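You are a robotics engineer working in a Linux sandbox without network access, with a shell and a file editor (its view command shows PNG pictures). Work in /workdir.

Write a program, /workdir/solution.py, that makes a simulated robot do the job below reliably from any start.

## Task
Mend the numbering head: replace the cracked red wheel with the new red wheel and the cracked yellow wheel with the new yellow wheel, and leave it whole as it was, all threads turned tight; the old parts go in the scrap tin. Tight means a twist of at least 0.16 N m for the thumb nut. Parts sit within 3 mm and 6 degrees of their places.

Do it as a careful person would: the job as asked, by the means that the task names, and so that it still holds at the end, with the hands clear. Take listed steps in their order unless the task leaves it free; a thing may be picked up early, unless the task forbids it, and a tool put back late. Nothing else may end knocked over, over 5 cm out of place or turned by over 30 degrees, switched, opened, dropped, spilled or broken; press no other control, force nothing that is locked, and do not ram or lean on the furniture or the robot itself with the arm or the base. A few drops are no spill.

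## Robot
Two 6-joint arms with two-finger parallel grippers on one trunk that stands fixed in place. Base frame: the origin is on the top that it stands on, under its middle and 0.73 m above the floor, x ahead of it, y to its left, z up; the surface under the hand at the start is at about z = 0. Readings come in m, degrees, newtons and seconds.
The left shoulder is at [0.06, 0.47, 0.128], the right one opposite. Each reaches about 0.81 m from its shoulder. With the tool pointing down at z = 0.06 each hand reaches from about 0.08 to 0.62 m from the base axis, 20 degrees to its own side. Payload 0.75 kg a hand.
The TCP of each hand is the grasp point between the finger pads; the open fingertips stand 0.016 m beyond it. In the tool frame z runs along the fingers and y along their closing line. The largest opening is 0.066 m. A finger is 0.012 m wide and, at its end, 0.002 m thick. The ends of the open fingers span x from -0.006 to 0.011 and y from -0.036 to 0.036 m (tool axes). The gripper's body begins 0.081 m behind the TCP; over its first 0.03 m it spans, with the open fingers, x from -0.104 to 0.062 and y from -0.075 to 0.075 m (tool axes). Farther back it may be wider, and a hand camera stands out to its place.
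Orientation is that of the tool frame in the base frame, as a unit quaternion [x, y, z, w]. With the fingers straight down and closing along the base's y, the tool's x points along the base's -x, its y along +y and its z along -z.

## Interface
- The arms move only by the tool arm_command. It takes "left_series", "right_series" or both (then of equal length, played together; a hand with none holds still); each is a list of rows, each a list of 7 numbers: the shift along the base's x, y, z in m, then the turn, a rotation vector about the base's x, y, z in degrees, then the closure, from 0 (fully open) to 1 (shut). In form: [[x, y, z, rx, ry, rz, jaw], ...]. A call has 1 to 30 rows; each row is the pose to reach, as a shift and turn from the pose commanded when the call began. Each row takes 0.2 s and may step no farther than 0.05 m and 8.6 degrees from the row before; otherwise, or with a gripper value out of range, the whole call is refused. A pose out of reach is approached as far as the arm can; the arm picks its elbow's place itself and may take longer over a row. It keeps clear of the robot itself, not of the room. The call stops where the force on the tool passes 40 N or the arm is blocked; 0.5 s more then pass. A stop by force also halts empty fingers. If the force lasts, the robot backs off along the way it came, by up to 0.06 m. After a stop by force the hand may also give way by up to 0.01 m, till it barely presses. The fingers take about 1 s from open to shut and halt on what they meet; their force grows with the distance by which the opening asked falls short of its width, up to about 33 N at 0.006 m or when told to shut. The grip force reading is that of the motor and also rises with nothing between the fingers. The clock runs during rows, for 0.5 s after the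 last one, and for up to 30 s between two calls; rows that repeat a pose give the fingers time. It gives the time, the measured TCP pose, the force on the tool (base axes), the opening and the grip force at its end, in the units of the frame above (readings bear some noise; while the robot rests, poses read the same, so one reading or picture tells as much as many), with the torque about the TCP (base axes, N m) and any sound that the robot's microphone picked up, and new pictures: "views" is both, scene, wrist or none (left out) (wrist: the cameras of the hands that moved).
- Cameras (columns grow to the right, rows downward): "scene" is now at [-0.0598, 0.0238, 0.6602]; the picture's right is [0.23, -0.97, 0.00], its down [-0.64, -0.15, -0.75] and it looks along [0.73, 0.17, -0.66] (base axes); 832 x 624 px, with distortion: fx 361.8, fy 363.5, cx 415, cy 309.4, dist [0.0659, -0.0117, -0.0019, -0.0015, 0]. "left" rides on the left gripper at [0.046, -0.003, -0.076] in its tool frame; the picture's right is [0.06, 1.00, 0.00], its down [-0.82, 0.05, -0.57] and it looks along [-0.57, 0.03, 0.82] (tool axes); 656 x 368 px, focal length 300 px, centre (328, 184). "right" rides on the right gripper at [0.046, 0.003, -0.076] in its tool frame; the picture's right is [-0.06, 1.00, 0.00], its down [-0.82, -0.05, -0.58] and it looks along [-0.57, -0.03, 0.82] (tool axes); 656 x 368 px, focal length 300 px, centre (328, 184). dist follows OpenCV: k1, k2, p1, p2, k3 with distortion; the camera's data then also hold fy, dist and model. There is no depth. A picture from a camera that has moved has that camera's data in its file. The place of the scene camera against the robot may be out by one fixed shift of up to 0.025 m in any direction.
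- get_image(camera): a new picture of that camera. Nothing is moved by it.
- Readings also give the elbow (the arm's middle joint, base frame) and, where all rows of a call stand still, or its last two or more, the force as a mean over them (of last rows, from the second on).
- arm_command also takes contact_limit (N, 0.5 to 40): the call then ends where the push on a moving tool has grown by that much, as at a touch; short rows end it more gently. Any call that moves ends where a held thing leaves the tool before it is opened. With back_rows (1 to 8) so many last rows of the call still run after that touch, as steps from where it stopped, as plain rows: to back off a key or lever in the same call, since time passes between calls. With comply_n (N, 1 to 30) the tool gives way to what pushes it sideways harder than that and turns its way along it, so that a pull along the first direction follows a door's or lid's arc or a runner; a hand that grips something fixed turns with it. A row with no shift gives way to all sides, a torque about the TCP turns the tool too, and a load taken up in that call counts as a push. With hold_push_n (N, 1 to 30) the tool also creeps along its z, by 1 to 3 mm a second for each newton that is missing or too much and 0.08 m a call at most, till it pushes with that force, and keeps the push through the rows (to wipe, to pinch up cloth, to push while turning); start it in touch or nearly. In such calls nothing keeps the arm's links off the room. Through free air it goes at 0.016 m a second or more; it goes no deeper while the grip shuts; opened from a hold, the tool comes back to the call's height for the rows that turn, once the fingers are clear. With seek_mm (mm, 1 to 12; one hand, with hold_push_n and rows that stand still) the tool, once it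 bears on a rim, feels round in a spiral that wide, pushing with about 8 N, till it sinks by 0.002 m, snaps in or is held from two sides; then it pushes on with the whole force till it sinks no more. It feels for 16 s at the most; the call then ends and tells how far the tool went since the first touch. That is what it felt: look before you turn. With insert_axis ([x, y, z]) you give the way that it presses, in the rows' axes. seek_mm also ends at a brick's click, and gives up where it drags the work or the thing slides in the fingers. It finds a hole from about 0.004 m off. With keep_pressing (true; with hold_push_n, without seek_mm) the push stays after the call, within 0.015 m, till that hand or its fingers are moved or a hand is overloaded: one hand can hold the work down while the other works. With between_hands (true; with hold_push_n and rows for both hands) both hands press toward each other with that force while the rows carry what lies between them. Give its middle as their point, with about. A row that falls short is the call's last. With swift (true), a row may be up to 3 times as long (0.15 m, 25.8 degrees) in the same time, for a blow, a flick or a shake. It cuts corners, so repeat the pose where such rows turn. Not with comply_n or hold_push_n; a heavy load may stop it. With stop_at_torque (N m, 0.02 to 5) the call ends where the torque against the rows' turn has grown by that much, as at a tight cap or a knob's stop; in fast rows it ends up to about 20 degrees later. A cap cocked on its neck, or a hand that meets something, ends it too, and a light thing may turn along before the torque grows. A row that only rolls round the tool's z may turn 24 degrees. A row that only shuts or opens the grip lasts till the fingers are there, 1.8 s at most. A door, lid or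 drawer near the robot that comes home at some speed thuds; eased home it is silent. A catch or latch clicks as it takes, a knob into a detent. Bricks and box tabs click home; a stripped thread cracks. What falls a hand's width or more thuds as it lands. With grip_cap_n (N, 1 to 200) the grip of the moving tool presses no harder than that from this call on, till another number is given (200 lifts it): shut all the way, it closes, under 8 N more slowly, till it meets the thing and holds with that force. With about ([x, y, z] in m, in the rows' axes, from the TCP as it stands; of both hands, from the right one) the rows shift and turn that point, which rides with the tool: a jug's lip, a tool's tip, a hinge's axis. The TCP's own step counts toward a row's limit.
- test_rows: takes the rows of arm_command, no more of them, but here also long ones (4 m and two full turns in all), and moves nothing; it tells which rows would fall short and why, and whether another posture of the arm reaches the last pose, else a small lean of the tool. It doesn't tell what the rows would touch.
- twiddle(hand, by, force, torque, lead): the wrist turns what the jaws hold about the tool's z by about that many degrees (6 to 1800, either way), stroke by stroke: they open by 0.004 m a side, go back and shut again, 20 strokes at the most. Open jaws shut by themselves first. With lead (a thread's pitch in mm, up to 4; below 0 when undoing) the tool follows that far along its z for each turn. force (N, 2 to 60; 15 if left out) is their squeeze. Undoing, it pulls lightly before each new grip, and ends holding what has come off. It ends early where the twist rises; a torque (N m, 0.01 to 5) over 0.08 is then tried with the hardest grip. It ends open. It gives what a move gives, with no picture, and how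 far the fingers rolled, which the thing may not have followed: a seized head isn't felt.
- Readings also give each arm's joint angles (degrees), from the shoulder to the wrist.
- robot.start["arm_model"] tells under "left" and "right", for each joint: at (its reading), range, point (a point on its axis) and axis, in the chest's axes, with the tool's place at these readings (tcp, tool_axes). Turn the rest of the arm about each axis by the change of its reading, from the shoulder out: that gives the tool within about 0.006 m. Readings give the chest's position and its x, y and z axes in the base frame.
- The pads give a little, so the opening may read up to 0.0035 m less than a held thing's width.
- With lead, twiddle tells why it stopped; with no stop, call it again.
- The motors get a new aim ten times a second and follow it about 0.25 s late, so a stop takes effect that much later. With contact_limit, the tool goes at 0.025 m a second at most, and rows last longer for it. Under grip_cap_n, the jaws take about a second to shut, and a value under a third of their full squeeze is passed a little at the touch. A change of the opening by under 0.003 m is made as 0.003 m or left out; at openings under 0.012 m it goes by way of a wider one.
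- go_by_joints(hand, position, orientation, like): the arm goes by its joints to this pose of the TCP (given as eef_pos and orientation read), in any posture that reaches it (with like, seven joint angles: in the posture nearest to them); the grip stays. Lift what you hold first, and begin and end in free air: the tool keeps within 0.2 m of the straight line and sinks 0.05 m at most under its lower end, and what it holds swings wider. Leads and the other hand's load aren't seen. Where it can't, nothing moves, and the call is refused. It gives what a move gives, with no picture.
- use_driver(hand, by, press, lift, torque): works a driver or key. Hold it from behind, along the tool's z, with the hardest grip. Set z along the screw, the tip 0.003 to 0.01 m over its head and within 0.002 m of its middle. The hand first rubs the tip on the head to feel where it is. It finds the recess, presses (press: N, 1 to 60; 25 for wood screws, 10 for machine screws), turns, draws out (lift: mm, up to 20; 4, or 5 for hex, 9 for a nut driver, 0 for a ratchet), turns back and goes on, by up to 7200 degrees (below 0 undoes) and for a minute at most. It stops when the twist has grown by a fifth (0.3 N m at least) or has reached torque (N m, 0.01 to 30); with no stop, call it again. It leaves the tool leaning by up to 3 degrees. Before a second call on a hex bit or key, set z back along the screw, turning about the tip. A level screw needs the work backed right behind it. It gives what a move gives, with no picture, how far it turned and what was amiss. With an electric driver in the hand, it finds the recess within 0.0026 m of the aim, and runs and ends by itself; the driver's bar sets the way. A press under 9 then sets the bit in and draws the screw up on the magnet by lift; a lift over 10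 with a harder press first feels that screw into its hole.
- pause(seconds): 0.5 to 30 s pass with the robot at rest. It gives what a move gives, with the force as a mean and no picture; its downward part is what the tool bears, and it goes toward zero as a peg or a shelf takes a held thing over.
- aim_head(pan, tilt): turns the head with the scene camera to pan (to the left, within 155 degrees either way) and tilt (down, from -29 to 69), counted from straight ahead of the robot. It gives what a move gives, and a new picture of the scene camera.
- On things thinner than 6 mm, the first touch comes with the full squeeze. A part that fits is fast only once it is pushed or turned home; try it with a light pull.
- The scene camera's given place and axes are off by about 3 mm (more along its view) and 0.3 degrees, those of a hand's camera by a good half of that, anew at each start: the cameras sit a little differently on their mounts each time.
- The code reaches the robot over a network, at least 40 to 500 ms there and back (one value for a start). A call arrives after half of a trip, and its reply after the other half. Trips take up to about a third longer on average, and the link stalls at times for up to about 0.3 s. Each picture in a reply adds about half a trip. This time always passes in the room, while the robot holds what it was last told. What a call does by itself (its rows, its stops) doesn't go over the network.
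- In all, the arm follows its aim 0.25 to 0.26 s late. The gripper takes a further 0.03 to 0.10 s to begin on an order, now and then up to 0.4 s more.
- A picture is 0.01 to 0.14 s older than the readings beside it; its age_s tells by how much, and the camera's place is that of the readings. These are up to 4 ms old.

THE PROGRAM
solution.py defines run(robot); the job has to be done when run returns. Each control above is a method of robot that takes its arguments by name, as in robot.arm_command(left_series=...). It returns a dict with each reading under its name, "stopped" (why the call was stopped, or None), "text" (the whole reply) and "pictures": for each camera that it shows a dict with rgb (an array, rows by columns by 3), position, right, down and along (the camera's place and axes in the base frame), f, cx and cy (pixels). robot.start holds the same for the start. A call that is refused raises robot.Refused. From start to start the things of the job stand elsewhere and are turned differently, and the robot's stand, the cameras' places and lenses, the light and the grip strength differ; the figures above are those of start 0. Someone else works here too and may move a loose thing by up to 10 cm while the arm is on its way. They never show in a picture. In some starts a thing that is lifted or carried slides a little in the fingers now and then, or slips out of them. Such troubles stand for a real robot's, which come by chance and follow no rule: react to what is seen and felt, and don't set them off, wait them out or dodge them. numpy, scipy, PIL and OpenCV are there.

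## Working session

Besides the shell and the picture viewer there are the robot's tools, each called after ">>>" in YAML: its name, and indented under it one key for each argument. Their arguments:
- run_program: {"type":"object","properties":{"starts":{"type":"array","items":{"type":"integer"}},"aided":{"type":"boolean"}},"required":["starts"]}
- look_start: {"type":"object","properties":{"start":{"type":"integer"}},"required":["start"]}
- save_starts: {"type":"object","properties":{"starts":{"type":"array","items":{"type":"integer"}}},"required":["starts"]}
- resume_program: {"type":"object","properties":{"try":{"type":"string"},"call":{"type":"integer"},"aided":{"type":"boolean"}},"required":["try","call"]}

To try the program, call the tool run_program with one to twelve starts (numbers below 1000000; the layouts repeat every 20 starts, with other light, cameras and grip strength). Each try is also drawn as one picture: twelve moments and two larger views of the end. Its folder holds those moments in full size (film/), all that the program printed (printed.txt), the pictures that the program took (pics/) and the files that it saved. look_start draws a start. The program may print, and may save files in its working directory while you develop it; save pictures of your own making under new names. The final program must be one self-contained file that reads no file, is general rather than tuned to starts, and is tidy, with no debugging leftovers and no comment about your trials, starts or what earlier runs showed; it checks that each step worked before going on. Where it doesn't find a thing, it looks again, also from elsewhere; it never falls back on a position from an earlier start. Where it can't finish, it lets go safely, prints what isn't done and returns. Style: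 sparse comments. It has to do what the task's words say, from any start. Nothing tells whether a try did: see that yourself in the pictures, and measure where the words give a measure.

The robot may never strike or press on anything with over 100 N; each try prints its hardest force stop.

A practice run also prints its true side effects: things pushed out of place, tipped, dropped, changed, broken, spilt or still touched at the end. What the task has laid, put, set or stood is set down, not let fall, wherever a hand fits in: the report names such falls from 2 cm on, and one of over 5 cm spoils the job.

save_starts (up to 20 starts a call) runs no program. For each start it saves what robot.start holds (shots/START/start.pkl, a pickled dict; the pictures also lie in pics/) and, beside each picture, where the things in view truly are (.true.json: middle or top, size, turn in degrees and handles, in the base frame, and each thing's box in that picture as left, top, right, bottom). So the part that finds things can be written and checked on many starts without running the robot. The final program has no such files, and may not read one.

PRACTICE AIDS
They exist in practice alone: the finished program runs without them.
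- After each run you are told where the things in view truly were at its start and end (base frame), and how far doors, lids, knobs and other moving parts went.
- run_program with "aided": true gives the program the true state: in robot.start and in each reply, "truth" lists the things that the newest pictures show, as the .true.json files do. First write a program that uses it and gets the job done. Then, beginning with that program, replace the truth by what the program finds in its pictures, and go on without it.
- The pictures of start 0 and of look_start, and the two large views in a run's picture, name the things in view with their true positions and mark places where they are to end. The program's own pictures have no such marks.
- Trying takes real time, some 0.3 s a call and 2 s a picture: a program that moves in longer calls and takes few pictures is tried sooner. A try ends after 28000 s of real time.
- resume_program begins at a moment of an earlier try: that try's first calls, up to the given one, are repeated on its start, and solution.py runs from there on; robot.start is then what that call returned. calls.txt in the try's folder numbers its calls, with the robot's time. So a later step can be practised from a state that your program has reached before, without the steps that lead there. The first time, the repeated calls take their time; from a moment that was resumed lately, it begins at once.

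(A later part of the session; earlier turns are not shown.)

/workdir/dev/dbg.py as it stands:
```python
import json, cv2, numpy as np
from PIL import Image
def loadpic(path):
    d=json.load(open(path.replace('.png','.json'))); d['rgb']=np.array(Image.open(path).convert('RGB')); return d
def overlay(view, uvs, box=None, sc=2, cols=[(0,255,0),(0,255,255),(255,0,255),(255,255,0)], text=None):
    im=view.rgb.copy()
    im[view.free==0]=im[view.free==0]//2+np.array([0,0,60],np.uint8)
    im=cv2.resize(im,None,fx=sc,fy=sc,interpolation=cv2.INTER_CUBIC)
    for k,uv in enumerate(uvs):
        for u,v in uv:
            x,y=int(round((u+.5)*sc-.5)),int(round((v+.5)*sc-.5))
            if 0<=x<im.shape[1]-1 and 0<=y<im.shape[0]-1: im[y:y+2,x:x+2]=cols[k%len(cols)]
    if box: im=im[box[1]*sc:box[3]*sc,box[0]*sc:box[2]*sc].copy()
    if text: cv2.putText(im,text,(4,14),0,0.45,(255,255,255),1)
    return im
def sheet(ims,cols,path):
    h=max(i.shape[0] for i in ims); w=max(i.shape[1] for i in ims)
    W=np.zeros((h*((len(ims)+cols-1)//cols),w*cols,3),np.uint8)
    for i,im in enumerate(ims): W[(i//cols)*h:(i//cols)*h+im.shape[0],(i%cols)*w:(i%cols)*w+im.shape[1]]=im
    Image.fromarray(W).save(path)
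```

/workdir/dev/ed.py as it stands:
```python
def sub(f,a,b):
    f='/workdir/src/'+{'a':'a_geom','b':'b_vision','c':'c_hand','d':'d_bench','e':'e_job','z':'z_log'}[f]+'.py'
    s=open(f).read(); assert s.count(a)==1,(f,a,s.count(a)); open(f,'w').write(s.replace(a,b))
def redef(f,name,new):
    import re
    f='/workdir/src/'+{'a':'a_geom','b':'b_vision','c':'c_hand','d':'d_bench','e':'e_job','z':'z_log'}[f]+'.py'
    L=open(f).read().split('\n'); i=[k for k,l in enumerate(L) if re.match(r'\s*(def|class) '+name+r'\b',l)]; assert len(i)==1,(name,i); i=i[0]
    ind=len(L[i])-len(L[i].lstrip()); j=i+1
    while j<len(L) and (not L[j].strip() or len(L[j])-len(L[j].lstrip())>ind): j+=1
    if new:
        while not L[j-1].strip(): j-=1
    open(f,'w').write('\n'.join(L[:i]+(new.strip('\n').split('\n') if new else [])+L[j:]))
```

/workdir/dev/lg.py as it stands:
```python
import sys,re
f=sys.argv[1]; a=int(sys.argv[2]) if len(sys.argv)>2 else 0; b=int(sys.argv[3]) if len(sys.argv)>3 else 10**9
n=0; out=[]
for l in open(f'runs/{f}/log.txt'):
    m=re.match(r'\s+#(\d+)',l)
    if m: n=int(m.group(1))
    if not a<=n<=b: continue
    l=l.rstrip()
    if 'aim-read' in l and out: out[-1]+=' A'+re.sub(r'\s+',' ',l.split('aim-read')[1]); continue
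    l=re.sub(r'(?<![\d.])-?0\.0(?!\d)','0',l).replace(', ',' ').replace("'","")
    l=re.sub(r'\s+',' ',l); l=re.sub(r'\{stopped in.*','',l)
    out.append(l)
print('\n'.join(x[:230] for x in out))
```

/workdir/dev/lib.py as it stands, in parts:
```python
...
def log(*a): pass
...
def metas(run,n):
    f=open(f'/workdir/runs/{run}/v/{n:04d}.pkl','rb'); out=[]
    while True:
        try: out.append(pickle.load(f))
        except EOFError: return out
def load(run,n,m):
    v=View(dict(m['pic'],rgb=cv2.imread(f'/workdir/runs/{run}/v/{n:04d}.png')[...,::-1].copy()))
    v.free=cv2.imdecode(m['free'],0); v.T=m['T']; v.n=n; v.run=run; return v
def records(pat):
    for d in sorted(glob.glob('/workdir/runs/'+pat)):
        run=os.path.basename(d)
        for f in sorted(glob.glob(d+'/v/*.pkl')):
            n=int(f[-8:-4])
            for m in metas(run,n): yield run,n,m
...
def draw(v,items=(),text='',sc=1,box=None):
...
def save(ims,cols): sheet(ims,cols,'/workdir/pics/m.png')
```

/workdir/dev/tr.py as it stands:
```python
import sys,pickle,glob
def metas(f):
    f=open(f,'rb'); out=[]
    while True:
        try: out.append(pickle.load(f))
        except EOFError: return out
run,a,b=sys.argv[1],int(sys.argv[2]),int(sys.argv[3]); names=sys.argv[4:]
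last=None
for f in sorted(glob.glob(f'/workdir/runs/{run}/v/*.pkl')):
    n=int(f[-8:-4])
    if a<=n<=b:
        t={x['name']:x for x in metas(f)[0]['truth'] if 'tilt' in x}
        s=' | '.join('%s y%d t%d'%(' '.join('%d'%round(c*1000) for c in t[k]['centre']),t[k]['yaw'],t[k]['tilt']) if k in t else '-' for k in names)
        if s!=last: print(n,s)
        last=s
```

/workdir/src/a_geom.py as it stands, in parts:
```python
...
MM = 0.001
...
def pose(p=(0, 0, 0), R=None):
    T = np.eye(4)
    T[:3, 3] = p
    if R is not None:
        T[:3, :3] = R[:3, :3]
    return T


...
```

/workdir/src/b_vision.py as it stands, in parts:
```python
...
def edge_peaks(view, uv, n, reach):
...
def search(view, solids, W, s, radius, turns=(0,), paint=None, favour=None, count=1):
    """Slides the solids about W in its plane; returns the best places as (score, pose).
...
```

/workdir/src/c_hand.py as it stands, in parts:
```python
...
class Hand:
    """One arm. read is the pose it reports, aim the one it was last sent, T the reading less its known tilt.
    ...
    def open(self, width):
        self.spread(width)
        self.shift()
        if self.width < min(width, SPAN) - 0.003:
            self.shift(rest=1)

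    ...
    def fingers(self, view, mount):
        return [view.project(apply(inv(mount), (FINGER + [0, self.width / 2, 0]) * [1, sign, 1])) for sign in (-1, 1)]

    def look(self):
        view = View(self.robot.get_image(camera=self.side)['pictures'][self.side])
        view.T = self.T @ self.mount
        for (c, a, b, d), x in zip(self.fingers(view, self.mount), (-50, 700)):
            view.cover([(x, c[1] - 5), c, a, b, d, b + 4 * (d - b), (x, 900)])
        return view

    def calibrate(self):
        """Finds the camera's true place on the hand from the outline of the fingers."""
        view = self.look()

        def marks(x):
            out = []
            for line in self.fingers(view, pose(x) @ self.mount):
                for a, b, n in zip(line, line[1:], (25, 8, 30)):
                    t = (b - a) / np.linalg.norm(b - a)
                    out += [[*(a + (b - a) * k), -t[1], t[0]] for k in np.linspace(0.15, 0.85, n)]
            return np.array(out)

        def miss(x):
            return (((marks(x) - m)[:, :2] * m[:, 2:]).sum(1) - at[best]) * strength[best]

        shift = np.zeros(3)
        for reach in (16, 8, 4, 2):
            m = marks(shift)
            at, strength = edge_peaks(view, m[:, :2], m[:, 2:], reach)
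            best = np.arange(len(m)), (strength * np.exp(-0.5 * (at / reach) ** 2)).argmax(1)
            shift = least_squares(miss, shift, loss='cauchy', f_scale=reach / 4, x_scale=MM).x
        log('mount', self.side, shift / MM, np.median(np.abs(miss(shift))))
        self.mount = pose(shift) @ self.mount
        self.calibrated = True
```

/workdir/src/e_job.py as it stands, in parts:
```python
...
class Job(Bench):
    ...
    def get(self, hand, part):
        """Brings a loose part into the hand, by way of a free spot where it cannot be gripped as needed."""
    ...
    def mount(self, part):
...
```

View /workdir/pics/m.png

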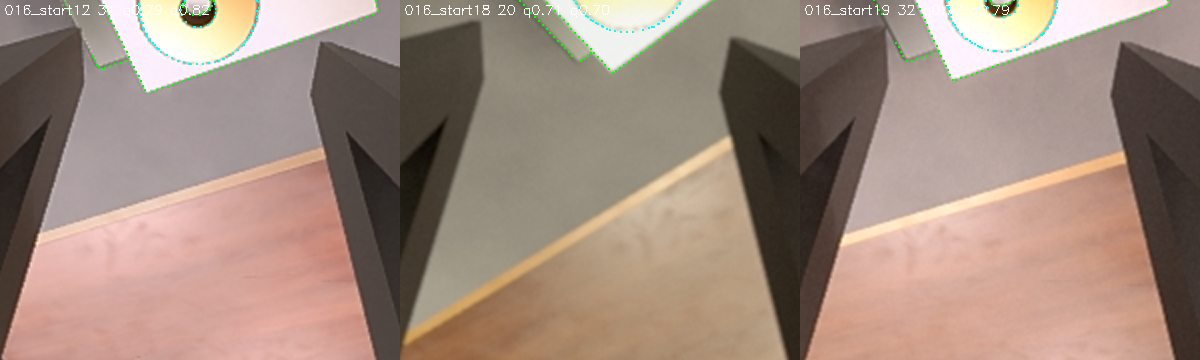

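```bash
cd /workdir && python dev/lg.py 016_start13 170 181 | grep -v ' head' | cut -c1-150 | tail -14; echo; grep -n '== grasp cracked red' -A22 runs/016_start17/log.txt | grep '#\|taken\|on shaft' | cut -c1-150 | head -9; python dev/tr.py 016_start17 0 420 'white wheel' 'cracked red wheel' | tail -8;  for d in runs/016*; do echo $d $(awk '/^== grasp/{n=$3$4} /taken/&&n!~/thumb/{gsub(/,/,""); print $4}' $d/log.txt); done
```

```text
 down 7.038 [304.7 378.6 4.6 0.2 -0.4 -60.0]
 #173 258 L (1r [0 0 0 0 0 0]) > p [306.4 373.9 23.6] z [0.9 2.3] y-59.7 F [0.1 0 0.6] T-0.02 w58.8/0 A [ 0.8 0.3 -0.1] [-0.78 -1.66 -0.24]
 #174 260 L (2r [0 0 48.0 0 0 0]) > p [303.4 375.1 65.0] z [0 2.6] y-59.3 F [0.1 -0.2 -1.5] T0.04 w58.8/0 A [ 3.8 -0.9 6.5] [-1.13 -2.51 -0.67]
===== take off the cracked yellow wheel
== grasp cracked yellow wheel left -18
 #175 261 L (4r [0 0 105.4 0 0 0]) > p [306.3 373.7 170.1] z [0.1 2.7] y-59.7 F [0.1 0.8 -1.4] T0.00 w58.8/0 A [0.9 0.5 6.83] [-1.24 -2.45 -0.26]
 #176 263 L (2r [0 0 0 2.1 1.2 -45.8]) > p [307.9 375.2 172.7] z [0.9 3.0] y-104.9 F [0.1 -0.1 -0.2] T0.06 w58.8/0 A [-0.7 -1. 4.23] [-1.49 -1.65 -1.0
 #177 265 L (6r [10.4 -217.1 -10.3 -0.9 -0.3 -0.8]) > p [316.9 161.5 160.5] z [2.0 2.7] y-106.4 F [-0.6 2.5 -0.5] T-0.06 w58.8/0 A [ 0.71 -4.36 6.16] 
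 see 178 cracked yellow wheel q0.74 [317.8 159.4 67.5 0 -0.1 -87.8]
 on shaft cracked yellow wheel 73.697 0.008 0.555
 #179 267 L (3r [0.6 -2.2 -52.2 -1.0 -0.4 0.5]) > p [321.8 154.3 116.2] z [3.0 1.1] y-106.2 F [-0.1 0.1 0.9] T-0.04 w58.8/0 A [-3.56 0.63 -1.78] [-1.4
 #180 268 L (1r [-3.5 3.9 -10.2 0.3 0.5 0.3]) > p [318.0 157.9 104.8] z [2.7 1.3] y-105.8 F [0.2 -1.1 -0.2] T0.00 w58.8/0 A [-3.29 0.95 -0.54] [-1.33 
 see 181 cracked yellow wheel q0.74 [318.5 158.2 67.9 0.1 -0.5 -88.5]
 on shaft cracked yellow wheel 74.184 -0.335 0.241

658-  #277 306 L ('4r', [0.0, 0.0, 114.5, -0.0, 0.0, -0.0]) > p [409.6, 168.7, 180.7] z [2.3, 3.2] y90.3 F [-0.3, 0.0, -0.1] T0.02 w58.3/0   
660-  #278 308 L ('4r', [-85.8, -105.7, -7.9, 0.4, 0.2, -18.7]) > p [324.1, 64.1, 183.4] z [3.4, 1.5] y71.9 F [-1.5, 2.6, -0.4] T0.05 w58.3/0   
665-  on shaft cracked red wheel 45.685 0.15 0.228
666-  #280 309 L ('3r', [-0.3, -0.7, -57.1, 0.1, -0.4, 0.9]) > p [325.9, 62.4, 131.3] z [4.1, 1.2] y72.2 F [0.0, 0.2, 1.2] T-0.06 w58.3/0   
671-  on shaft cracked red wheel 46.0 1.077 0.414
672-  #282 310 L ('2r', [-1.8, 0.5, -38.3, 0.3, 0.3, 0.9]) > p [323.6, 63.6, 93.0] z [3.6, 1.8] y73.3 F [-0.4, -0.3, 0.0] T-0.02 w58.3/0   
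677-  on shaft cracked red wheel 46.292 0.361 0.581
678-  #284 311 L ('1r', [-0.0, -0.4, -19.5, -0.1, 0.0, -1.0]) > p [323.3, 63.4, 73.9] z [3.9, 1.2] y73.1 F [-0.1, 0.6, 0.1] T0.05 w58.3/0   
731-  #307 338 R ('1r', [-0.0, 32.1, 4.6, 0.5, -0.3, -5.3]) > p [253.8, -46.8, 171.4] z [0.0, -0.2] y112.8 F [-1.1, -2.2, -1.3] T0.03 w58.0/0   
3 322 69 41 y-88 t0 | 322 69 54 y-88 t0
163 322 68 41 y-88 t0 | 322 68 54 y-88 t0
210 322 69 41 y-88 t0 | 322 69 54 y-88 t0
296 241 38 135 y-162 t8 | 240 39 150 y-162 t2
306 242 37 12 y-161 t0 | 242 -46 12 y-160 t0
317 242 37 12 y-161 t0 | 302 -186 165 y-178 t2
321 242 37 12 y-161 t0 | 390 -115 61 y-176 t1
330 242 37 12 y-161 t0 | 385 -113 16 y-178 t0
runs/016_start0 -15.0 -21.5 -19.8 -19.6 -15.5 -19.3 -18.1 -19.7 -20.2 -17.5 -19.7 -20.1 -19.1 -20.8 -20.9 -19.9
runs/016_start10 -19.1 -20.4 -19.1 -18.0 -19.2 -21.2 -20.3 -20.8 -20.2 -18.9
runs/016_start11 -19.2 -18.1 -16.8 -20.4 -18.1 -18.2 -17.9 -20.2 -17.8 -20.4 -19.7
runs/016_start12 -16.2 -16.4 -18.7 -18.1 -15.7 -20.6 -21.4 -17.0 -20.7 -18.4
runs/016_start13 -16.2 -16.9 -17.0
runs/016_start14 -20.1 -19.8 -20.4 -19.7 -20.5 -20.9 -21.2 -20.2 -19.7 -19.3 -17.4 -18.4
runs/016_start15 -16.9
runs/016_start16 -19.0 -19.8 -19.5 -19.5 -18.3 -16.6 -21.3 -21.2 -17.5
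runs/016_start17 -19.1 -20.4 -19.1 -18.0 -20.8 -21.5 -18.5 -20.7 -20.5 -20.5 -19.5
runs/016_start18
runs/016_start19
runs/016_start9 -16.4 -20.4 -15.5 -18.0 -18.7 -18.6 -19.3 -19.5 -21.4 -17.3
```

```bash
cd /workdir && python dev/lg.py 016_start17 284 296 | cut -c1-140; python dev/lg.py 016_start13 182 192 | cut -c1-140 | head -16;  python dev/vs.py 1 2 - 016_start17 283 296
```

```text
 #284 311 L (1r [0 -0.4 -19.5 -0.1 0 -1.0]) > p [323.3 63.4 73.9] z [3.9 1.2] y73.1 F [-0.1 0.6 0.1] T0.05 w58.3/0 A [-4.46 0.02 -7.43] [ 0.
 #285 312 L (2r [0 0 0 0 0 0]) > p [322.9 63.5 72.3] z [4.1 1.3] y72.7 F [0.9 0.1 0.9] T-0.01 w39.3/26 {grip_cap_n: 28} A [-4.06 -0.08 -5.83
 taken [-0.1 0 -20.8 -0.1 0 -162.0]
 #286 313 L (1r [0 0 8.0 0 0 0]) > p [323.2 63.3 75.1] z [3.8 1.5] y72.5 F [2.3 -0.9 -2.6] T-0.01 w39.3/26 A [-4.36 0.12 -0.63] [-0. -0.69 -
 #287 314 L (1r [-0.1 0.1 8.0 0 0 0]) > p [323.3 63.5 79.1] z [3.7 1.9] y72.5 F [2.6 -3.5 -4.3] T0.04 w39.3/26 A [-4.56 -0.01 3.37] [-0.35 -
 #288 315 L (1r [-0.1 0 14.0 0 0 0]) > p [324.0 63.2 86.8] z [3.5 2.4] y72.7 F [3.4 -3.0 -4.4] T0.02 w39.3/26 A [-5.39 0.29 9.67] [-0.87 -1.
 #289 316 L (1r [-0.4 0.1 14.0 0 0 0]) > p [324.0 63.4 97.8] z [3.2 2.8] y72.7 F [4.3 -4.9 -4.3] T0.02 w39.3/25 A [-5.76 0.19 12.67] [-1.24 
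 #290 316 L (1r [-0.4 0 14.0 0 0 0]) > p [324.1 63.7 113.2] z [3.2 2.8] y72.7 F [4.3 -3.1 -2.3] T-0.01 w39.3/25 A [-6.23 -0.08 11.27] [-1.24
 #291 317 L (1r [-0.4 -0.1 14.0 0 0 0]) > p [324.3 63.6 127.0] z [3.2 3.0] y72.7 F [3.6 -2.6 -3.1] T0.04 w39.3/26 A [-6.83 -0.04 11.47] [-1.
 #292 318 L (1r [-0.5 0 14.0 0 0 0]) > p [323.3 64.4 140.4] z [2.8 3.2] y72.8 F [1.3 -1.0 -2.6] T0.02 w39.3/26 A [-6.29 -0.88 12.07] [-1.63 
== put aside cracked red wheel
 #293 319 L (2r [0 0 40.0 0 0 0]) > p [323.1 63.3 182.8] z [2.8 3.1] y72.8 F [0.3 0.2 -1.8] T0.03 w39.3/25 A [-6.09 0.22 9.64] [-1.54 -1.67 
 #294 320 L (4r [0 0 0 5.8 1.9 -72.5]) > p [322.1 64.1 190.5] z [2.7 3.3] y0.2 F [-1.0 2.4 -0.3] T0.02 w39.3/26 A [-5.09 -0.58 1.94] [-1.77 
 #295 321 L (3r [-77.8 -28.8 -18.1 -1.7 -0.9 -0.3]) > p [243.3 32.7 168.7] z [3.8 1.9] y-1.3 F [0.1 -3.7 -0.2] T-0.06 w39.3/25 A [-4.11 2.03
 held [-0.5 0 -22.9 0 0 -162.9] loose q0.71 [-1.0 0 -22.3 1.9 0.2 -162.0]
 see 296 held cracked red wheel q0.69 [242.8 33.2 145.8 0.1 -1.0 -164.2]
 bare 296 0 1.0
 #182 270 L (1r [0.5 0.1 -15.1 -0.2 0.4 -0.7]) > p [317.4 157.0 91.9] z [2.4 1.2] y-106.1 F [0.9 -0.1 1.7] T0.03 w58.8/0 A [-2.19 1.92 -2.73
 #183 271 L (1r [1.0 0.8 -2.8 -0.1 0.1 -0.4]) > p [317.0 156.7 87.7] z [2.1 1.2] y-106.7 F [-0.1 -0.7 0.9] T0.07 w58.8/0 A [-0.78 3.06 -1.36
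 #184 272 L (1r [1.3 1.1 0 -0.1 -0.1 0.1]) > p [318.6 158.7 86.7] z [2.1 1.3] y-106.7 F [0.6 -0.7 1.3] T0.00 w58.8/0 A [-1.04 2.16 -0.36] [-
 #185 274 L (2r [0 0 0 0 0 0]) > p [318.2 158.6 84.9] z [2.0 1.0] y-106.7 F [0.6 -1.0 0.3] T0.06 w38.9/26 {grip_cap_n: 28} A [-0.64 2.26 1.4
 taken [0.4 0 -17.0 0.1 0 18.0]
 #186 275 L (1r [0 0 8.0 0 0 0]) > p [318.1 158.6 86.0] z [1.9 1.1] y-106.7 F [4.6 -4.9 -4.3] T-0.01 w38.9/26 A [-0.54 2.26 8.34] [-1.6 -0.5
 #187 276 L (1r [0 0 8.0 0 0 0]) > p [318.2 158.6 91.2] z [1.6 1.5] y-106.7 F [4.3 -5.5 -3.9] T0.05 w38.9/26 A [-0.6 2.26 11.14] [-1.97 -0.8
 #188 277 L (1r [0 0 8.0 0 0 0]) > p [318.3 158.8 99.7] z [1.5 1.6] y-106.8 F [3.1 -4.1 -3.9] T0.03 w38.9/26 A [-0.7 2.06 10.64] [-2.06 -0.8
 #189 278 L (1r [0 -0.1 14.0 0 0 0]) > p [318.6 158.7 113.6] z [1.4 1.9] y-106.7 F [3.1 -3.0 -3.3] T0.02 w38.9/26 A [-1.04 2.09 10.74] [-2.4
 #190 280 L (1r [-0.1 0 14.0 0 0 0]) > p [318.7 158.7 127.5] z [1.2 2.0] y-106.7 F [2.0 -2.1 -3.4] T0.04 w38.9/26 A [-1.27 2.06 10.84] [-2.5
== put aside cracked yellow wheel
 #191 281 L (2r [0 0 41.7 0 0 0]) > p [317.9 159.7 166.7] z [0.9 2.6] y-106.7 F [0.3 0.4 -2.2] T0.05 w38.9/26 A [-0.47 1.06 13.3 ] [-3.05 -1
 #192 283 L (5r [-147.0 -92.2 -5.5 -1.1 -0.9 -13.4]) > p [173.0 70.7 171.0] z [2.7 -0.1] y-120.1 F [-0.6 3.2 -0.8] T-0.01 w38.9/26 A [-2.54 
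 held [1.6 0.1 -17.9 0.2 0.1 18.4] loose q0.76 [1.0 -0.1 -17.3 1.5 1.6 17.9]
 see 193 held cracked yellow wheel q0.73 [172.4 69.2 153.1 -0.2 -0.1 -101.6]
 bare 193 0 1.0
```

View /workdir/pics/m.png

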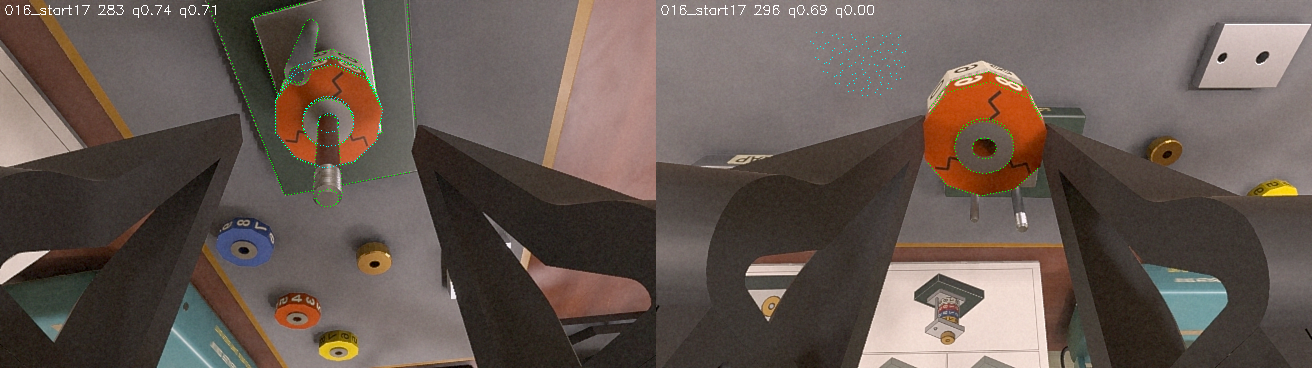

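```bash
cd /workdir && python dev/tr.py 016_start13 180 252 'blue wheel' 'cracked yellow wheel' | head; ls runs/016_start13/film runs/016_start13/v | tr '\n' ' ' | sed 's/\.pkl//g; s/[0-9]*\.png//g' | cut -c1-400; for d in runs/016_start{0,9,10,11,12,14,16}; do echo $d $(grep -A7 '== grasp' -A60 $d/log.txt | grep "0, 8.0, 0.0, 0.0, 0.0\])\|[0-9], 8.0, 0.0, 0.0, 0.0\])" | sed -E 's/.*F \[[^,]*, [^,]*, ([^]]*)\].*w([0-9.]+).*/\1/' | tr '\n' ' '); done; python - <<'E'
import cv2,numpy as np
a=[cv2.resize(cv2.imread(f'/workdir/runs/{r}/v/{n:04d}.png')[40:210,240:420],None,fx=3,fy=3,interpolation=cv2.INTER_CUBIC) for r,n in (('016_start17',296),('016_start13',193))]
cv2.imwrite('/workdir/pics/m.png',np.hstack(a))
E
```

```text
181 315 157 69 y-89 t0 | 315 157 82 y-90 t0
193 169 70 155 y-104 t0 | 169 70 168 y-104 t0
203 473 447 161 y-44 t3 | 472 448 174 y-44 t4
210 477 447 148 y-44 t1 | 477 447 161 y-44 t1
218 474 445 149 y-44 t1 | 473 445 163 y-44 t1
225 475 446 151 y-44 t1 | 475 446 165 y-44 t1
233 473 446 151 y-44 t1 | 473 446 164 y-44 t1
240 475 447 149 y-44 t1 | 475 447 162 y-44 t1
248 475 448 150 y-44 t1 | 475 448 163 y-44 t1
runs/016_start13/film: 00_0s 01_22s 02_36s 03_58s 04_84s 05_105s 06_128s 07_161s 08_202s 09_252s 10_299s 11_368s  runs/016_start13/v: 0004  0009  0012  0014  0018  0021  0024  0035  0038  0048  0051  0061  0064  0075  0078  0093  0095  0109  0111  0124  0133  0136  0150  0153  0156  0168  0178  0181  0193  0203  0210  0218  0225  0233  0240  0248  
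runs/016_start0 -1.9 -3.3 -3.6 -1.6 -0.3 -2.7 -2.2
runs/016_start9 -4.7 -4.1 -2.9 -3.7 -3.6 -2.2 -3.2 -3.0 -3.3 -3.8
runs/016_start10 -2.9 -2.7 -3.5 -3.9 -3.9 -1.7 -2.3 -1.9 -3.7 -3.0 -5.4
runs/016_start11 -3.8 -3.8 -2.9 -1.3 -0.8 -1.9 -3.4 -3.0 -3.8
runs/016_start12 -2.3 -2.6 -3.0 -2.9 -1.6 -2.7 -2.6 -2.3 -3.7
runs/016_start14 -2.6 -3.1 -2.6 -3.5 -5.0 -2.6 -3.1 -2.5 -4.3 -2.3 0.1 -3.6 -3.4
runs/016_start16 -3.9 -5.1 -1.9 -2.9 -2.9 -2.5 -3.9 -4.0 -1.4 -1.4
```

View /workdir/pics/m.png

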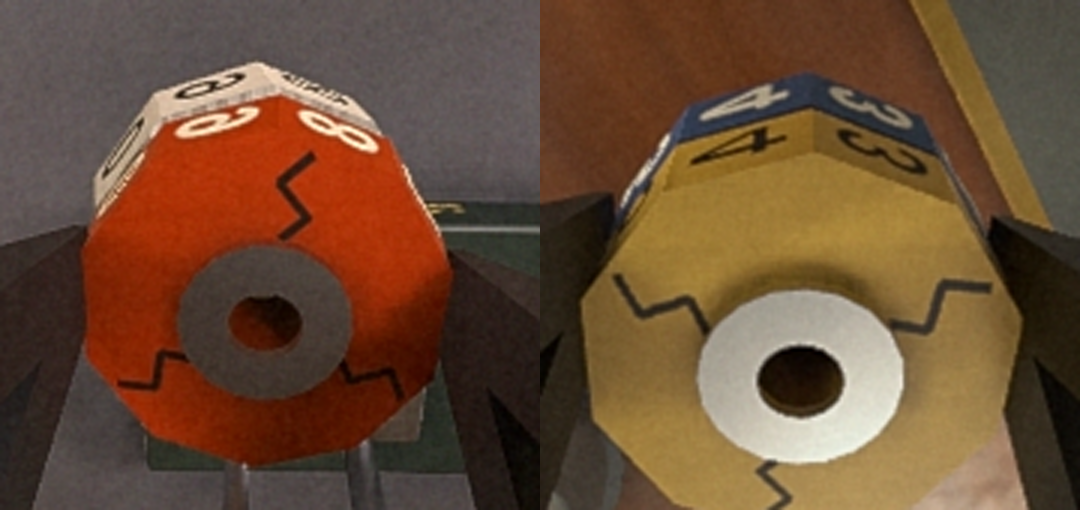

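```bash
cd /workdir && python - <<'E'
import cv2,numpy as np,glob
fs=sorted(glob.glob('runs/016_start13/film/1*')); ims=[cv2.imread(f) for f in fs]; print([i.shape for i in ims])
cv2.imwrite('pics/m.png',np.hstack([cv2.resize(i,(640,int(640*i.shape[0]/i.shape[1]))) for i in ims]))
E
python dev/lg.py 016_start13 194 251 | grep '#' | cut -c1-130 | sed -n '2,7p;46,52p'; python dev/lg.py 016_start17 297 304 | cut -c1-150
```

```text
[(400, 640, 3), (400, 640, 3)]
 #195 287 L (4r [1.4 0.5 -98.6 0 0 -0.2]) > p [247.8 18.9 65.9] z [2.5 -0.4] y-120.5 F [0.6 -0.4 1.0] T-0.01 w38.9/26 A [-0.03 1.9
 #196 288 L (2r [0.9 3.1 -37.8 0.6 0 0.4]) > p [248.4 21.7 29.9] z [2.7 0.1] y-120.1 F [-0.7 1.5 5.7] T-0.01 w38.9/26 A [ 0.29 2.2
 #197 289 L (8r [0 0 -30.0 0 0 0]) > p [248.4 21.7 29.9] z [2.8 0] y-120.1 F [0.5 0.5 3.9] T0.01 w38.9/26 {contact_limit: 5} stopp
 #198 291 L (8r [0 0 -30.0 0 0 0]) > p [248.5 21.5 29.9] z [2.8 -0.1] y-120.1 F [0.7 -0.9 3.8] T0.02 w38.9/26 {contact_limit: 5} s
 #199 292 L (8r [0 0 -30.0 0 0 0]) > p [248.5 21.4 30.0] z [2.8 -0.1] y-120.1 F [0.3 -0.2 2.6] T-0.03 w38.9/27 {contact_limit: 5} 
 #200 294 L (2r [0 0 0 0 0 0]) > p [248.3 22.0 29.9] z [2.8 0] y-120.1 F [-0.1 0.3 0.3] T0.02 w38.9/26 A [ 0.2 -0.6 0.1] [-1.41 0.
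 #245 360 L (5r [0 0 138.8 0 0 0]) > p [393.2 407.8 152.6] z [-0.2 2.8] y-59.9 F [0.3 -1.1 -1.1] T0.02 w38.9/25 A [2.95 1.43 3.66]
 #246 361 L (1r [0 0 16.6 0 0 0]) > p [394.2 407.5 169.7] z [-0.2 2.8] y-59.9 F [-0.4 0 -1.5] T0.04 w38.9/26 A [1.95 1.73 3.12] [-
 #247 362 L (3r [81.0 44.7 -8.5 -0.5 -1.3 -0.2]) > p [473.4 450.2 166.3] z [1.6 1.6] y-60.4 F [-2.9 -0.3 -1.6] T0.06 w38.9/26 A [ 
 #249 365 L (3r [-76.2 -43.0 -5.1 0.8 0.8 0.4]) > p [402.2 408.6 162.0] z [1.1 2.6] y-60.0 F [1.4 -0.2 -0.2] T-0.04 w38.9/26 A [-1
 #250 367 L (5r [-4.2 -1.2 -103.1 -0.3 0 0]) > p [397.6 408.7 66.3] z [1.8 2.3] y-60.0 F [1.3 0.7 0.8] T-0.01 w38.9/26 A [ -0.84 1
 #251 368 L (2r [-0.3 -1.3 -38.8 0 0.7 0]) > p [397.5 406.6 30.2] z [1.5 1.9] y-59.9 F [-2.6 1.0 13.7] T-0.11 w38.9/26 A [ -1.04 1
 #297 323 L (3r [1.0 -87.4 3.7 -4.4 -1.2 1.2]) > p [245.6 -53.0 179.2] z [5.2 -2.6] y0.3 F [-1.7 2.7 -1.4] T-0.05 w39.3/26 {heard: thud} A [-5.43 0.33
 #298 324 L (5r [-1.1 -1.4 -103.4 2.8 1.1 -0.2]) > p [244.2 -54.5 79.4] z [4.8 -0.9] y0.3 F [-0.4 1.2 1.1] T-0.02 w39.3/26 A [-5.14 0.39 -4.87] [-0.74
 #299 325 L (2r [0.1 -0.2 -35.2 1.4 0.8 -0.3]) > p [242.3 -53.9 43.6] z [3.9 0.6] y0.1 F [-0.4 2.1 -0.6] T-0.02 w39.3/26 A [-3.17 -0.37 -4.3 ] [-0.87 
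 #300 327 L (8r [0 0 -30.0 0 0 0]) > p [242.0 -52.5 30.9] z [3.8 1.0] y0 F [-1.3 1.2 -0.3] T-0.02 w39.3/26 {contact_limit: 5} stopped in row 6 (left h
 down 0.587 [241.5 -52.3 8.0 0.1 -0.3 -162.9]
 #301 328 L (1r [0 0 0 0 0 0]) > p [241.8 -52.1 30.9] z [3.8 1.3] y0 F [-0.7 1.9 -0.2] T-0.02 w55.3/0 A [ 0.2 -0.4 0. ] [-1.56 -1.08 -0.33]
 #302 329 L (2r [0 0 48.0 0 0 0]) > p [242.6 -52.1 67.2] z [3.5 2.4] y0.5 F [-0.1 0 -0.6] T0.06 w55.3/0 A [-0.6 -0.4 11.7] [-2.69 -1.31 -0.83]
===== scrap the cracked red wheel
 #303 330 L (4r [0 0 113.2 -4.7 -1.6 0]) > p [244.0 -55.5 188.3] z [5.2 -3.1] y0.7 F [-0.3 2.2 -1.8] T0.04 w55.3/0 A [-2. 3. 3.77] [-1.88 -1.41 -0.8 ]
 #304 334 L (14r [36.0 525.5 81.7 -2.4 2.6 70.7]) > p [277.2 468.2 280.9] z [4.7 0.7] y71.3 F [0.5 -0.2 -1.2] T-0.01 w55.3/0 A [ 0.8 4.8 -7.13] [ 0.66
```

View /workdir/pics/m.png

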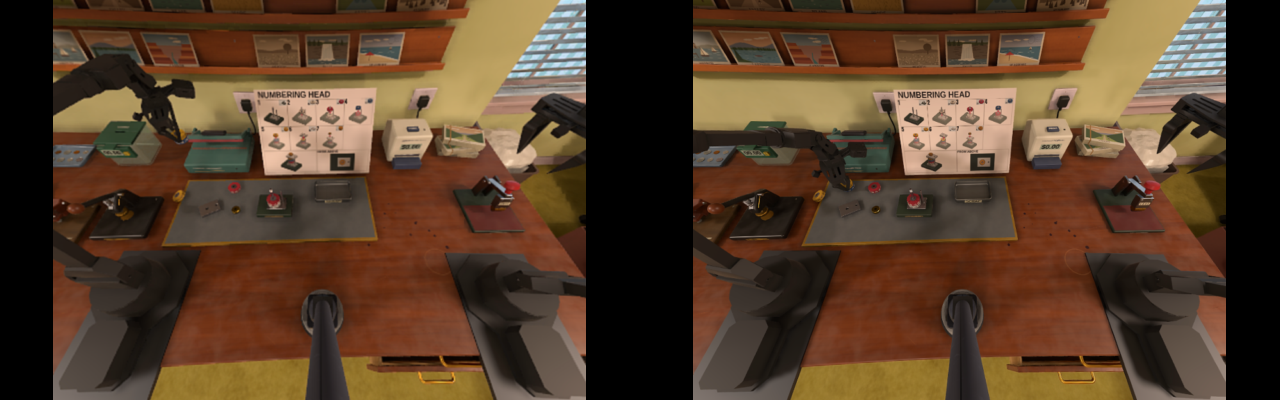

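```bash
cd /workdir && cat > dev/zs.py <<'E'
import re,sys
exec(open('/workdir/dev/lib.py').read())
for d in sorted(glob.glob('/workdir/runs/'+sys.argv[1])):
    run=os.path.basename(d); L=open(d+'/log.txt').read()
    blk=None
    for _,n,m in records(run):
        t={x['name']:x for x in m['truth'] or [] if 'tilt' in x}
        if 'service block' in t and m['pic'].get('dist') is None: blk=t['service block']; f=m['pic']['f']; break
    z0,z1=blk['foot_top_z']
    mt=re.findall(r'mount (\w+) \[([^\]]*)\] (\S+)',L)[0]
    s=float(re.search(r'GAUGE (\S+)',L).group(1))
    hz=[float(x) for x in re.findall(r'    head \[\S+ \S+ (\S+),',L)]
    dn=re.findall(r'== (?:put aside|scrap) (.*)\n(?:(?!==).*\n)*?.*> p \[\S+ \S+ (\S+)\].*\n.*\n  down (\S+) \[\S+ \S+ (\S+),',L)
    print(run[4:],'f%.0f'%f,mt[0][0],np.array(mt[1].split(),float).round(1),mt[2],'s %.3f'%s,'H %.0f'%((z1-z0)*1000),'dz %.1f'%(np.median(hz[3:])-z0*1000),' '.join('%s %.0f/%.0f'%(n.split()[-1][0],float(z)-z0*1000,float(z)-float(b)) for n,z,e,b in dn[:5]))
E
python dev/zs.py '01[56]*'
```

```text
start0 f300 l [-2.5  0.2  2.1] 0.106 s 0.964 H 103 dz -1.0 
start1 f300 l [-0.5  1.8  1.2] 0.151 s 0.976 H 104 dz 0.3 n 18/20 p 17/16 w 22/20 w 19/17 w 20/20
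start3 f300 r [ 0.  -2.4 -1.6] 0.168 s 0.954 H 102 dz 1.6 n 18/16 p 20/20 w 24/20 w 24/22 w 26/21
start4 f300 l [ 2.5  0.4 -1.6] 0.126 s 1.001 H 106 dz -0.9 n 22/23 p 22/25 w 20/21 w 22/19 w 20/21
start5 f300 l [ 0.6  0.6 -0.8] 0.149 s 0.971 H 106 dz 3.7 n 27/25 p 19/17 w 19/22 w 23/18 w 24/21
start6 f300 l [ 1.   0.4 -3.2] 0.128 s 0.946 H 102 dz 4.4 n 23/21 p 20/19 w 25/20 w 24/20 w 23/21
start7 f300 l [ 0.8  1.7 -2. ] 0.153 s 0.941 H 100 dz -1.0 n 20/21 p 19/20 w 26/23 w 19/20 w 24/20
start8 f300 l [ 0.   0.5 -0.8] 0.238 s 0.999 H 107 dz 2.1 n 22/21 p 17/17 w 28/21 w 20/19 w 29/21
start0 f300 l [-2.5  0.2  2.1] 0.109 s 0.954 H 103 dz 1.0 n 20/20 p 16/15 w 23/23 w 23/18 w 22/21
start10 f300 l [ 1.2  0.6 -0.5] 0.2 s 0.946 H 101 dz 0.8 n 22/22 p 18/18 w 24/24 w 25/20 w 20/19
start11 f300 l [ 2.6  1.7 -1.6] 0.166 s 0.972 H 105 dz 0.0 n 22/22 p 19/20 w 24/20 w 22/22 w 18/20
start12 f300 l [ 1.5  0.  -2.7] 0.082 s 1.009 H 108 dz -1.8 n 21/22 p 16/16 w 16/17 w 28/20 w 19/19
start13 f300 l [-3.   1.2  8.4] 0.165 s 0.967 H 102 dz -10.8 n 16/22 p 16/19
start14 f300 l [-1.   2.6  0.7] 0.292 s 0.964 H 104 dz 1.6 n 23/22 p 21/20 w 23/23 w 23/18 w 22/20
start15 f300 l [0.6 1.7 2.8] 0.067 s 0.965 H 101 dz -11.8 n 16/21
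start16 f300 l [ 1.5 -1.1 -3.6] 0.164 s 0.967 H 103 dz 0.4 n 22/21 p 19/19 w 22/21 w 24/20 w 22/20
start17 f300 l [ 1.4  0.6 -1.1] 0.196 s 0.953 H 103 dz 3.2 n 26/25 p 21/20 w 26/23 w 24/22 w 22/19
start18 f300 l [-1.8 -0.3  2.1] 0.297 s 0.965 H 104 dz 2.6 
start19 f300 l [ 0.2 -0.2 -0.4] 0.22 s 0.949 H 101 dz 0.2 
start9 f300 l [ 0.7 -0.7 -3. ] 0.144 s 0.994 H 107 dz 5.4 n 25/22 p 19/16 w 28/23 w 28/17 w 23/20
```

```bash
cd /workdir && head -12 runs/016_start13/log.txt | cut -c1-170; head -12 runs/016_start15/log.txt | grep '#\|mount' | cut -c1-170; grep -h mount runs/013_start1[35]/log.txt;  grep -h GAUGE runs/01[36]_start1[35]/log.txt; cat shots/13/pics/000_left.json | tr -d ' \n' | cut -c1-600
```

```text
===== find the things
  #1 1 L ('2r', [0.0, 0.0, 0.0, 0.7, -0.4, 36.3]) > p [297.3, 297.0, 328.5] z [-0.8, 1.1] y35.6 F [0.1, 0.6, 1.0] T-0.01 w65.9/0   
       aim-read [-0.4 -1.2 -0.2] [-0.48  0.2   0.59]
  #2 3 L ('5r', [-17.3, 173.0, -58.5, -1.1, -0.8, 0.6]) > p [278.3, 466.8, 271.8] z [0.1, -0.2] y37.0 F [1.2, -0.1, 1.5] T0.04 w65.9/0   
       aim-read [ 1.3  2.  -2. ] [-0.27  0.28 -0.17]
  #3 6 R ('12r', [-6.2, -457.2, 44.8, 0.8, -1.3, -63.7]) > p [278.8, -468.7, 276.8] z [0.4, -0.2] y-63.1 F [1.5, 0.3, 0.1] T-0.03 w65.9/0   
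       aim-read [ 1.2 -1.3 -6.8] [ 0.24  0.39 -0.03]
  see 4 head q0.53 [334.2, 147.2, 6.0, 0.0, 0.0, -88.3]
  #5 10 L go_by_joints > p [276.2, 467.5, 274.2] z [-1.0, -0.3] y36.8 F [-1.5, 1.0, -0.9] T-0.05 w65.9/0   
mount left [-3.    1.25  8.4 ] 0.165
  #7 12 L ('3r', [0.0, 0.0, 0.0, 0.1, -0.3, -66.5]) > p [276.7, 467.7, 274.1] z [-1.2, -0.2] y-28.5 F [-0.9, 0.2, -0.3] T0.01 w65.9/0   
       aim-read [ 1.6 -0.9  5.7] [-0.07 -1.3  -1.03]
  #1 2 L ('5r', [-87.6, 140.9, -12.0, -0.2, -1.2, 24.6]) > p [280.0, 469.6, 274.6] z [0.4, -0.0] y24.4 F [0.5, -0.9, 1.1] T0.02 w66.0/0   
  #2 3 R ('4r', [-114.6, 0.5, 67.8, 0.1, -1.0, 0.1]) > p [284.5, -469.4, 272.1] z [0.2, 0.0] y0.5 F [1.4, 0.8, -0.3] T-0.03 w66.0/0   
  #4 6 L go_by_joints > p [277.4, 469.3, 276.6] z [-0.7, -0.1] y24.2 F [-1.6, -0.5, -1.6] T-0.02 w66.0/0   
mount left [0.61 1.71 2.75] 0.067
  #6 9 L ('9r', [46.8, -314.3, -105.6, -0.2, -0.7, -54.2]) > p [323.8, 158.9, 167.1] z [-0.4, 0.6] y-29.3 F [-1.3, 1.2, -0.3] T0.04 w66.0/0   
mount left [-4.09  1.25  2.34] 0.137
mount left [-0.04 -0.07 -0.03] 0.154
mount right [-1.13  0.15  0.54] 0.245
mount left [-0.38  1.69 -3.23] 0.207
mount left [-0.03 -0.03  0.11] 0.202
mount right [-0.76 -1.17 -0.13] 0.179
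GAUGE 0.967 [-0.45 -0.73 -1.86]
GAUGE 0.965 [-0.31 -0.61 -0.37]
{"position":[0.2521,0.2917,0.4048],"right":[-0.058,0.9982,0.0131],"down":[0.8261,0.0407,0.5619],"along":[0.5604,0.0434,-0.8271],"f":299.5,"cx":328.0,"cy":184.0,"age_s":0.049}
```

```bash
cd /workdir && cat > dev/cal.py <<'E'
exec(open('/workdir/dev/lib.py').read())
import re,types
def log(*a): OUT.append(a)
for run in sys.argv[1:]:
    k=int(run.split('start')[1]); st=pickle.load(open(f'/workdir/shots/{k}/start.pkl','rb'))
    L=open(f'/workdir/runs/{run}/log.txt').read(); side=re.search(r'mount (\w+)',L).group(1)
    res=[]; seen=set()
    pics=[st['pictures'][side]]
    for _,n,m in records(run):
        if m['pic'].get('dist') is None and n<17 and n not in seen:
            seen.add(n); pics.append(dict(m['pic'],rgb=cv2.imread(f'/workdir/runs/{run}/v/{n:04d}.png')[...,::-1].copy()))
    for p in pics:
        r=types.SimpleNamespace(start=st,get_image=lambda camera:{'pictures':{side:p}})
        h=Hand(r,side); m0=h.mount[:3,3]*1000; OUT=[]; h.calibrate(); res.append(OUT[0][2].round(1).tolist())
    print(run,m0.round(1),re.search(r'mount \w+ (\[.*\])',L).group(1),res)
E
python dev/cal.py 016_start{13,15,17,9,0,14,18}
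```

```text
016_start13 [ 46.2  -3.4 -75.7] [-3.    1.25  8.4 ] [[-3.2, 1.3, 7.3], [-3.1, 1.2, 7.9], [-3.1, 1.2, 7.8], [-4.1, 1.3, 2.3]]
016_start15 [ 46.1  -3.4 -75.4] [0.61 1.71 2.75] [[-0.4, 1.7, -3.1], [-0.4, 1.7, -3.1], [-0.4, 1.7, -3.2], [-0.4, 1.7, -3.1]]
016_start17 [ 45.7  -3.3 -75.7] [ 1.39  0.63 -1.1 ] [[1.4, 0.7, -0.8], [1.3, 0.6, -1.1], [1.3, 0.6, -1.1], [1.3, 0.7, -0.9]]
016_start9 [ 46.   -2.9 -75.6] [ 0.71 -0.69 -3.05] [[0.8, -0.7, -2.9], [0.7, -0.8, -2.9], [0.7, -0.8, -2.9], [0.8, -0.7, -2.8]]
016_start0 [ 45.9  -3.4 -75.6] [-2.54  0.21  2.13] [[-2.6, 0.3, 2.1], [-2.5, 0.2, 2.0], [-2.6, 0.2, 2.1], [-2.5, 0.2, 2.2]]
016_start14 [ 45.7  -3.4 -75.9] [-0.97  2.65  0.66] [[-1.0, 2.6, 0.9], [-1.0, 2.5, 0.8], [-1.0, 2.6, 0.9], [-1.0, 2.6, 1.0]]
016_start18 [ 45.8  -3.4 -75.4] [-1.77 -0.33  2.07] [[-1.8, -0.4, 2.4], [-1.7, -0.4, 2.4], [-1.7, -0.4, 2.4], [-1.7, -0.4, 2.6]]
```

```bash
cd /workdir && python - <<'E'
exec(open('/workdir/dev/lib.py').read())
import types
st=pickle.load(open('/workdir/shots/13/start.pkl','rb'))
h=Hand(types.SimpleNamespace(start=st),'left'); ims=[]
for n in (9,14):
    m=metas('016_start13',n)[0]; v=load('016_start13',n,m); v.free[:]=1
    its=[]
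    for x in ([-4.1,1.3,2.3],[-3.1,1.2,7.9]):
        its.append(np.vstack([a+(b-a)*np.linspace(0,1,int(np.linalg.norm(b-a)/3))[:,None] for l in h.fingers(v,pose(np.array(x)*MM)@h.mount) for a,b in zip(l,l[1:])]))
    ims+=[draw(v,its,str(n),3,(150,90,260,220)),draw(v,its,'',3,(400,90,510,220))]
save(ims,4)
E
```

```text
(no output)
```

View /workdir/pics/m.png

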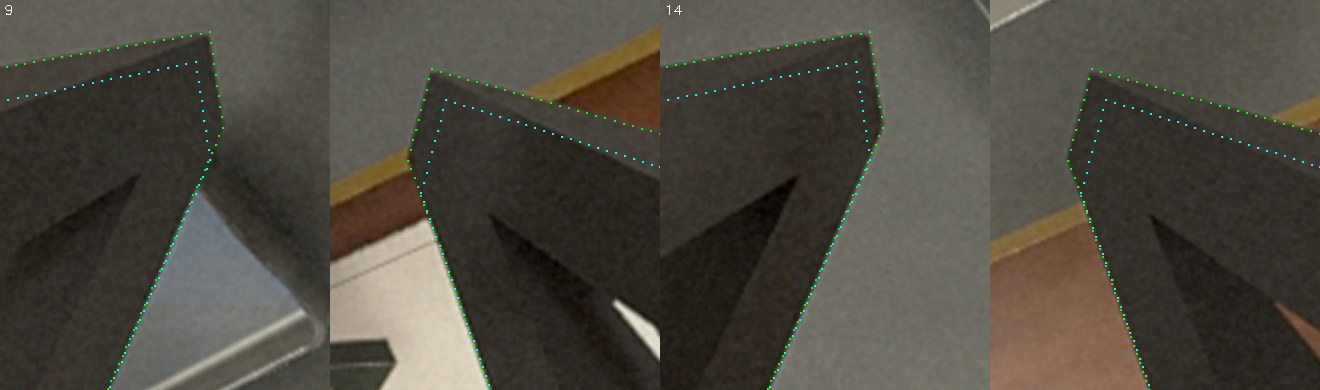

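```bash
cd /workdir && python - <<'E'
exec(open('dev/ed.py').read())
redef('c','calibrate','''
    def calibrate(self):
        """Finds the camera's true place on the hand from the outline of the fingers."""
        view = self.look()

        def marks(x):
            out = []
            for line in self.fingers(view, pose(x) @ self.mount):
                for a, b in zip(line, line[1:]):
                    t = (b - a) / np.linalg.norm(b - a)
                    out.append(np.c_[a + np.outer(np.linspace(0.1, 0.85, 20), b - a), [[-t[1], t[0]]] * 20])
            return np.vstack(out)

        def refined(shift):
            def miss(x):
                return ((marks(x) - m)[:, :2] * m[:, 2:]).sum(1) - at[best]

            for reach in (12, 6, 3, 2):
                m = marks(shift)
                at, strength = edge_peaks(view, m[:, :2], m[:, 2:], reach)
                best = np.arange(len(m)), (strength * np.exp(-0.5 * (at / reach) ** 2)).argmax(1)
                shift = least_squares(lambda x: miss(x) * strength[best], shift,
                                      loss='cauchy', f_scale=reach / 4, x_scale=MM).x
            return shift, np.mean(strength[best] * np.exp(-miss(shift) ** 2))

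        shift, q = max((refined(np.array([x, 0, z]) * MM) for x in (-3, 0, 3) for z in (-6, -2, 2, 6)), key=quality)
        log('mount', self.side, shift / MM, q)
        self.mount = pose(shift) @ self.mount
        self.calibrated = q > 0.65
''')
E
sed -i 's/res.append(OUT\[0\]\[2\].round(1).tolist())/res.append(OUT[0][2].round(1).tolist()+[round(float(OUT[0][3]),2)])/; s/print(run,m0.round(1),re.search(r.mount .w+ (.\[.\*.\]).,L).group(1),res)/a=np.array(res); print(run,a[-1,:3],"spread",np.ptp(a[:,:3],axis=0),"q",a[:,3])/' dev/cal.py; time python dev/cal.py 016_start{13,15,17,9,0,14,18,10,11,12,16,19} 015_start{1,3,4,5,6,7,8}
```

```text
016_start13 [-4.1  1.3  2.3] spread [0.1 0.1 0. ] q [0.9  0.88 0.89 0.92]
016_start15 [-0.4  1.8 -3.1] spread [0.  0.1 0.1] q [0.85 0.86 0.86 0.91]
016_start17 [ 1.4  0.6 -0.9] spread [0.1 0.  0.2] q [0.84 0.86 0.86 0.82]
016_start9 [ 0.7 -0.7 -2.8] spread [0.1 0.1 0. ] q [0.76 0.88 0.89 0.85]
016_start0 [-2.6  0.2  2.2] spread [0.  0.1 0.1] q [0.87 0.89 0.9  0.92]
016_start14 [-1.   2.7  1.1] spread [0.1 0.1 0.2] q [0.88 0.79 0.84 0.93]
016_start18 [-1.7 -0.5  2.6] spread [0.1 0.1 0.3] q [0.81 0.89 0.89 0.83]
016_start10 [ 1.2  0.6 -0.2] spread [0.1 0.  0.2] q [0.89 0.92 0.91 0.95]
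016_start11 [ 2.5  1.7 -1.6] spread [0.1 0.  0. ] q [0.93 0.85 0.82 0.93]
016_start12 [ 1.5  0.1 -2.6] spread [0.1 0.1 0.1] q [0.88 0.89 0.89 0.93]
016_start16 [ 1.5 -1.1 -3.4] spread [0.1 0.1 0.1] q [0.82 0.89 0.89 0.92]
016_start19 [ 0.2 -0.3 -0.2] spread [0.  0.1 0.2] q [0.8  0.89 0.89 0.88]
015_start1 [-0.5  1.7  1.3] spread [0.1 0.1 0.1] q [0.83 0.89 0.88 0.79]
015_start3 [ 0.  -2.3 -1.6] spread [0.  0.1 0.2] q [0.87 0.94 0.94 0.92]
015_start4 [ 2.4  0.4 -1.6] spread [0.1 0.  0.1] q [0.89 0.9  0.87 0.96]
015_start5 [ 0.5  0.6 -0.6] spread [0.1 0.1 0.1] q [0.81 0.86 0.8  0.81]
015_start6 [ 1.1  0.4 -2.9] spread [0.1 0.1 0.1] q [0.83 0.84 0.84 0.92]
015_start7 [ 0.7  1.6 -1.7] spread [0.1 0.  0.2] q [0.89 0.9  0.89 0.95]
015_start8 [ 0.1  0.6 -0.6] spread [0.1 0.1 0.2] q [0.91 0.81 0.81 0.94]
real	0m23.012s
user	0m22.854s
sys	0m0.280s
```

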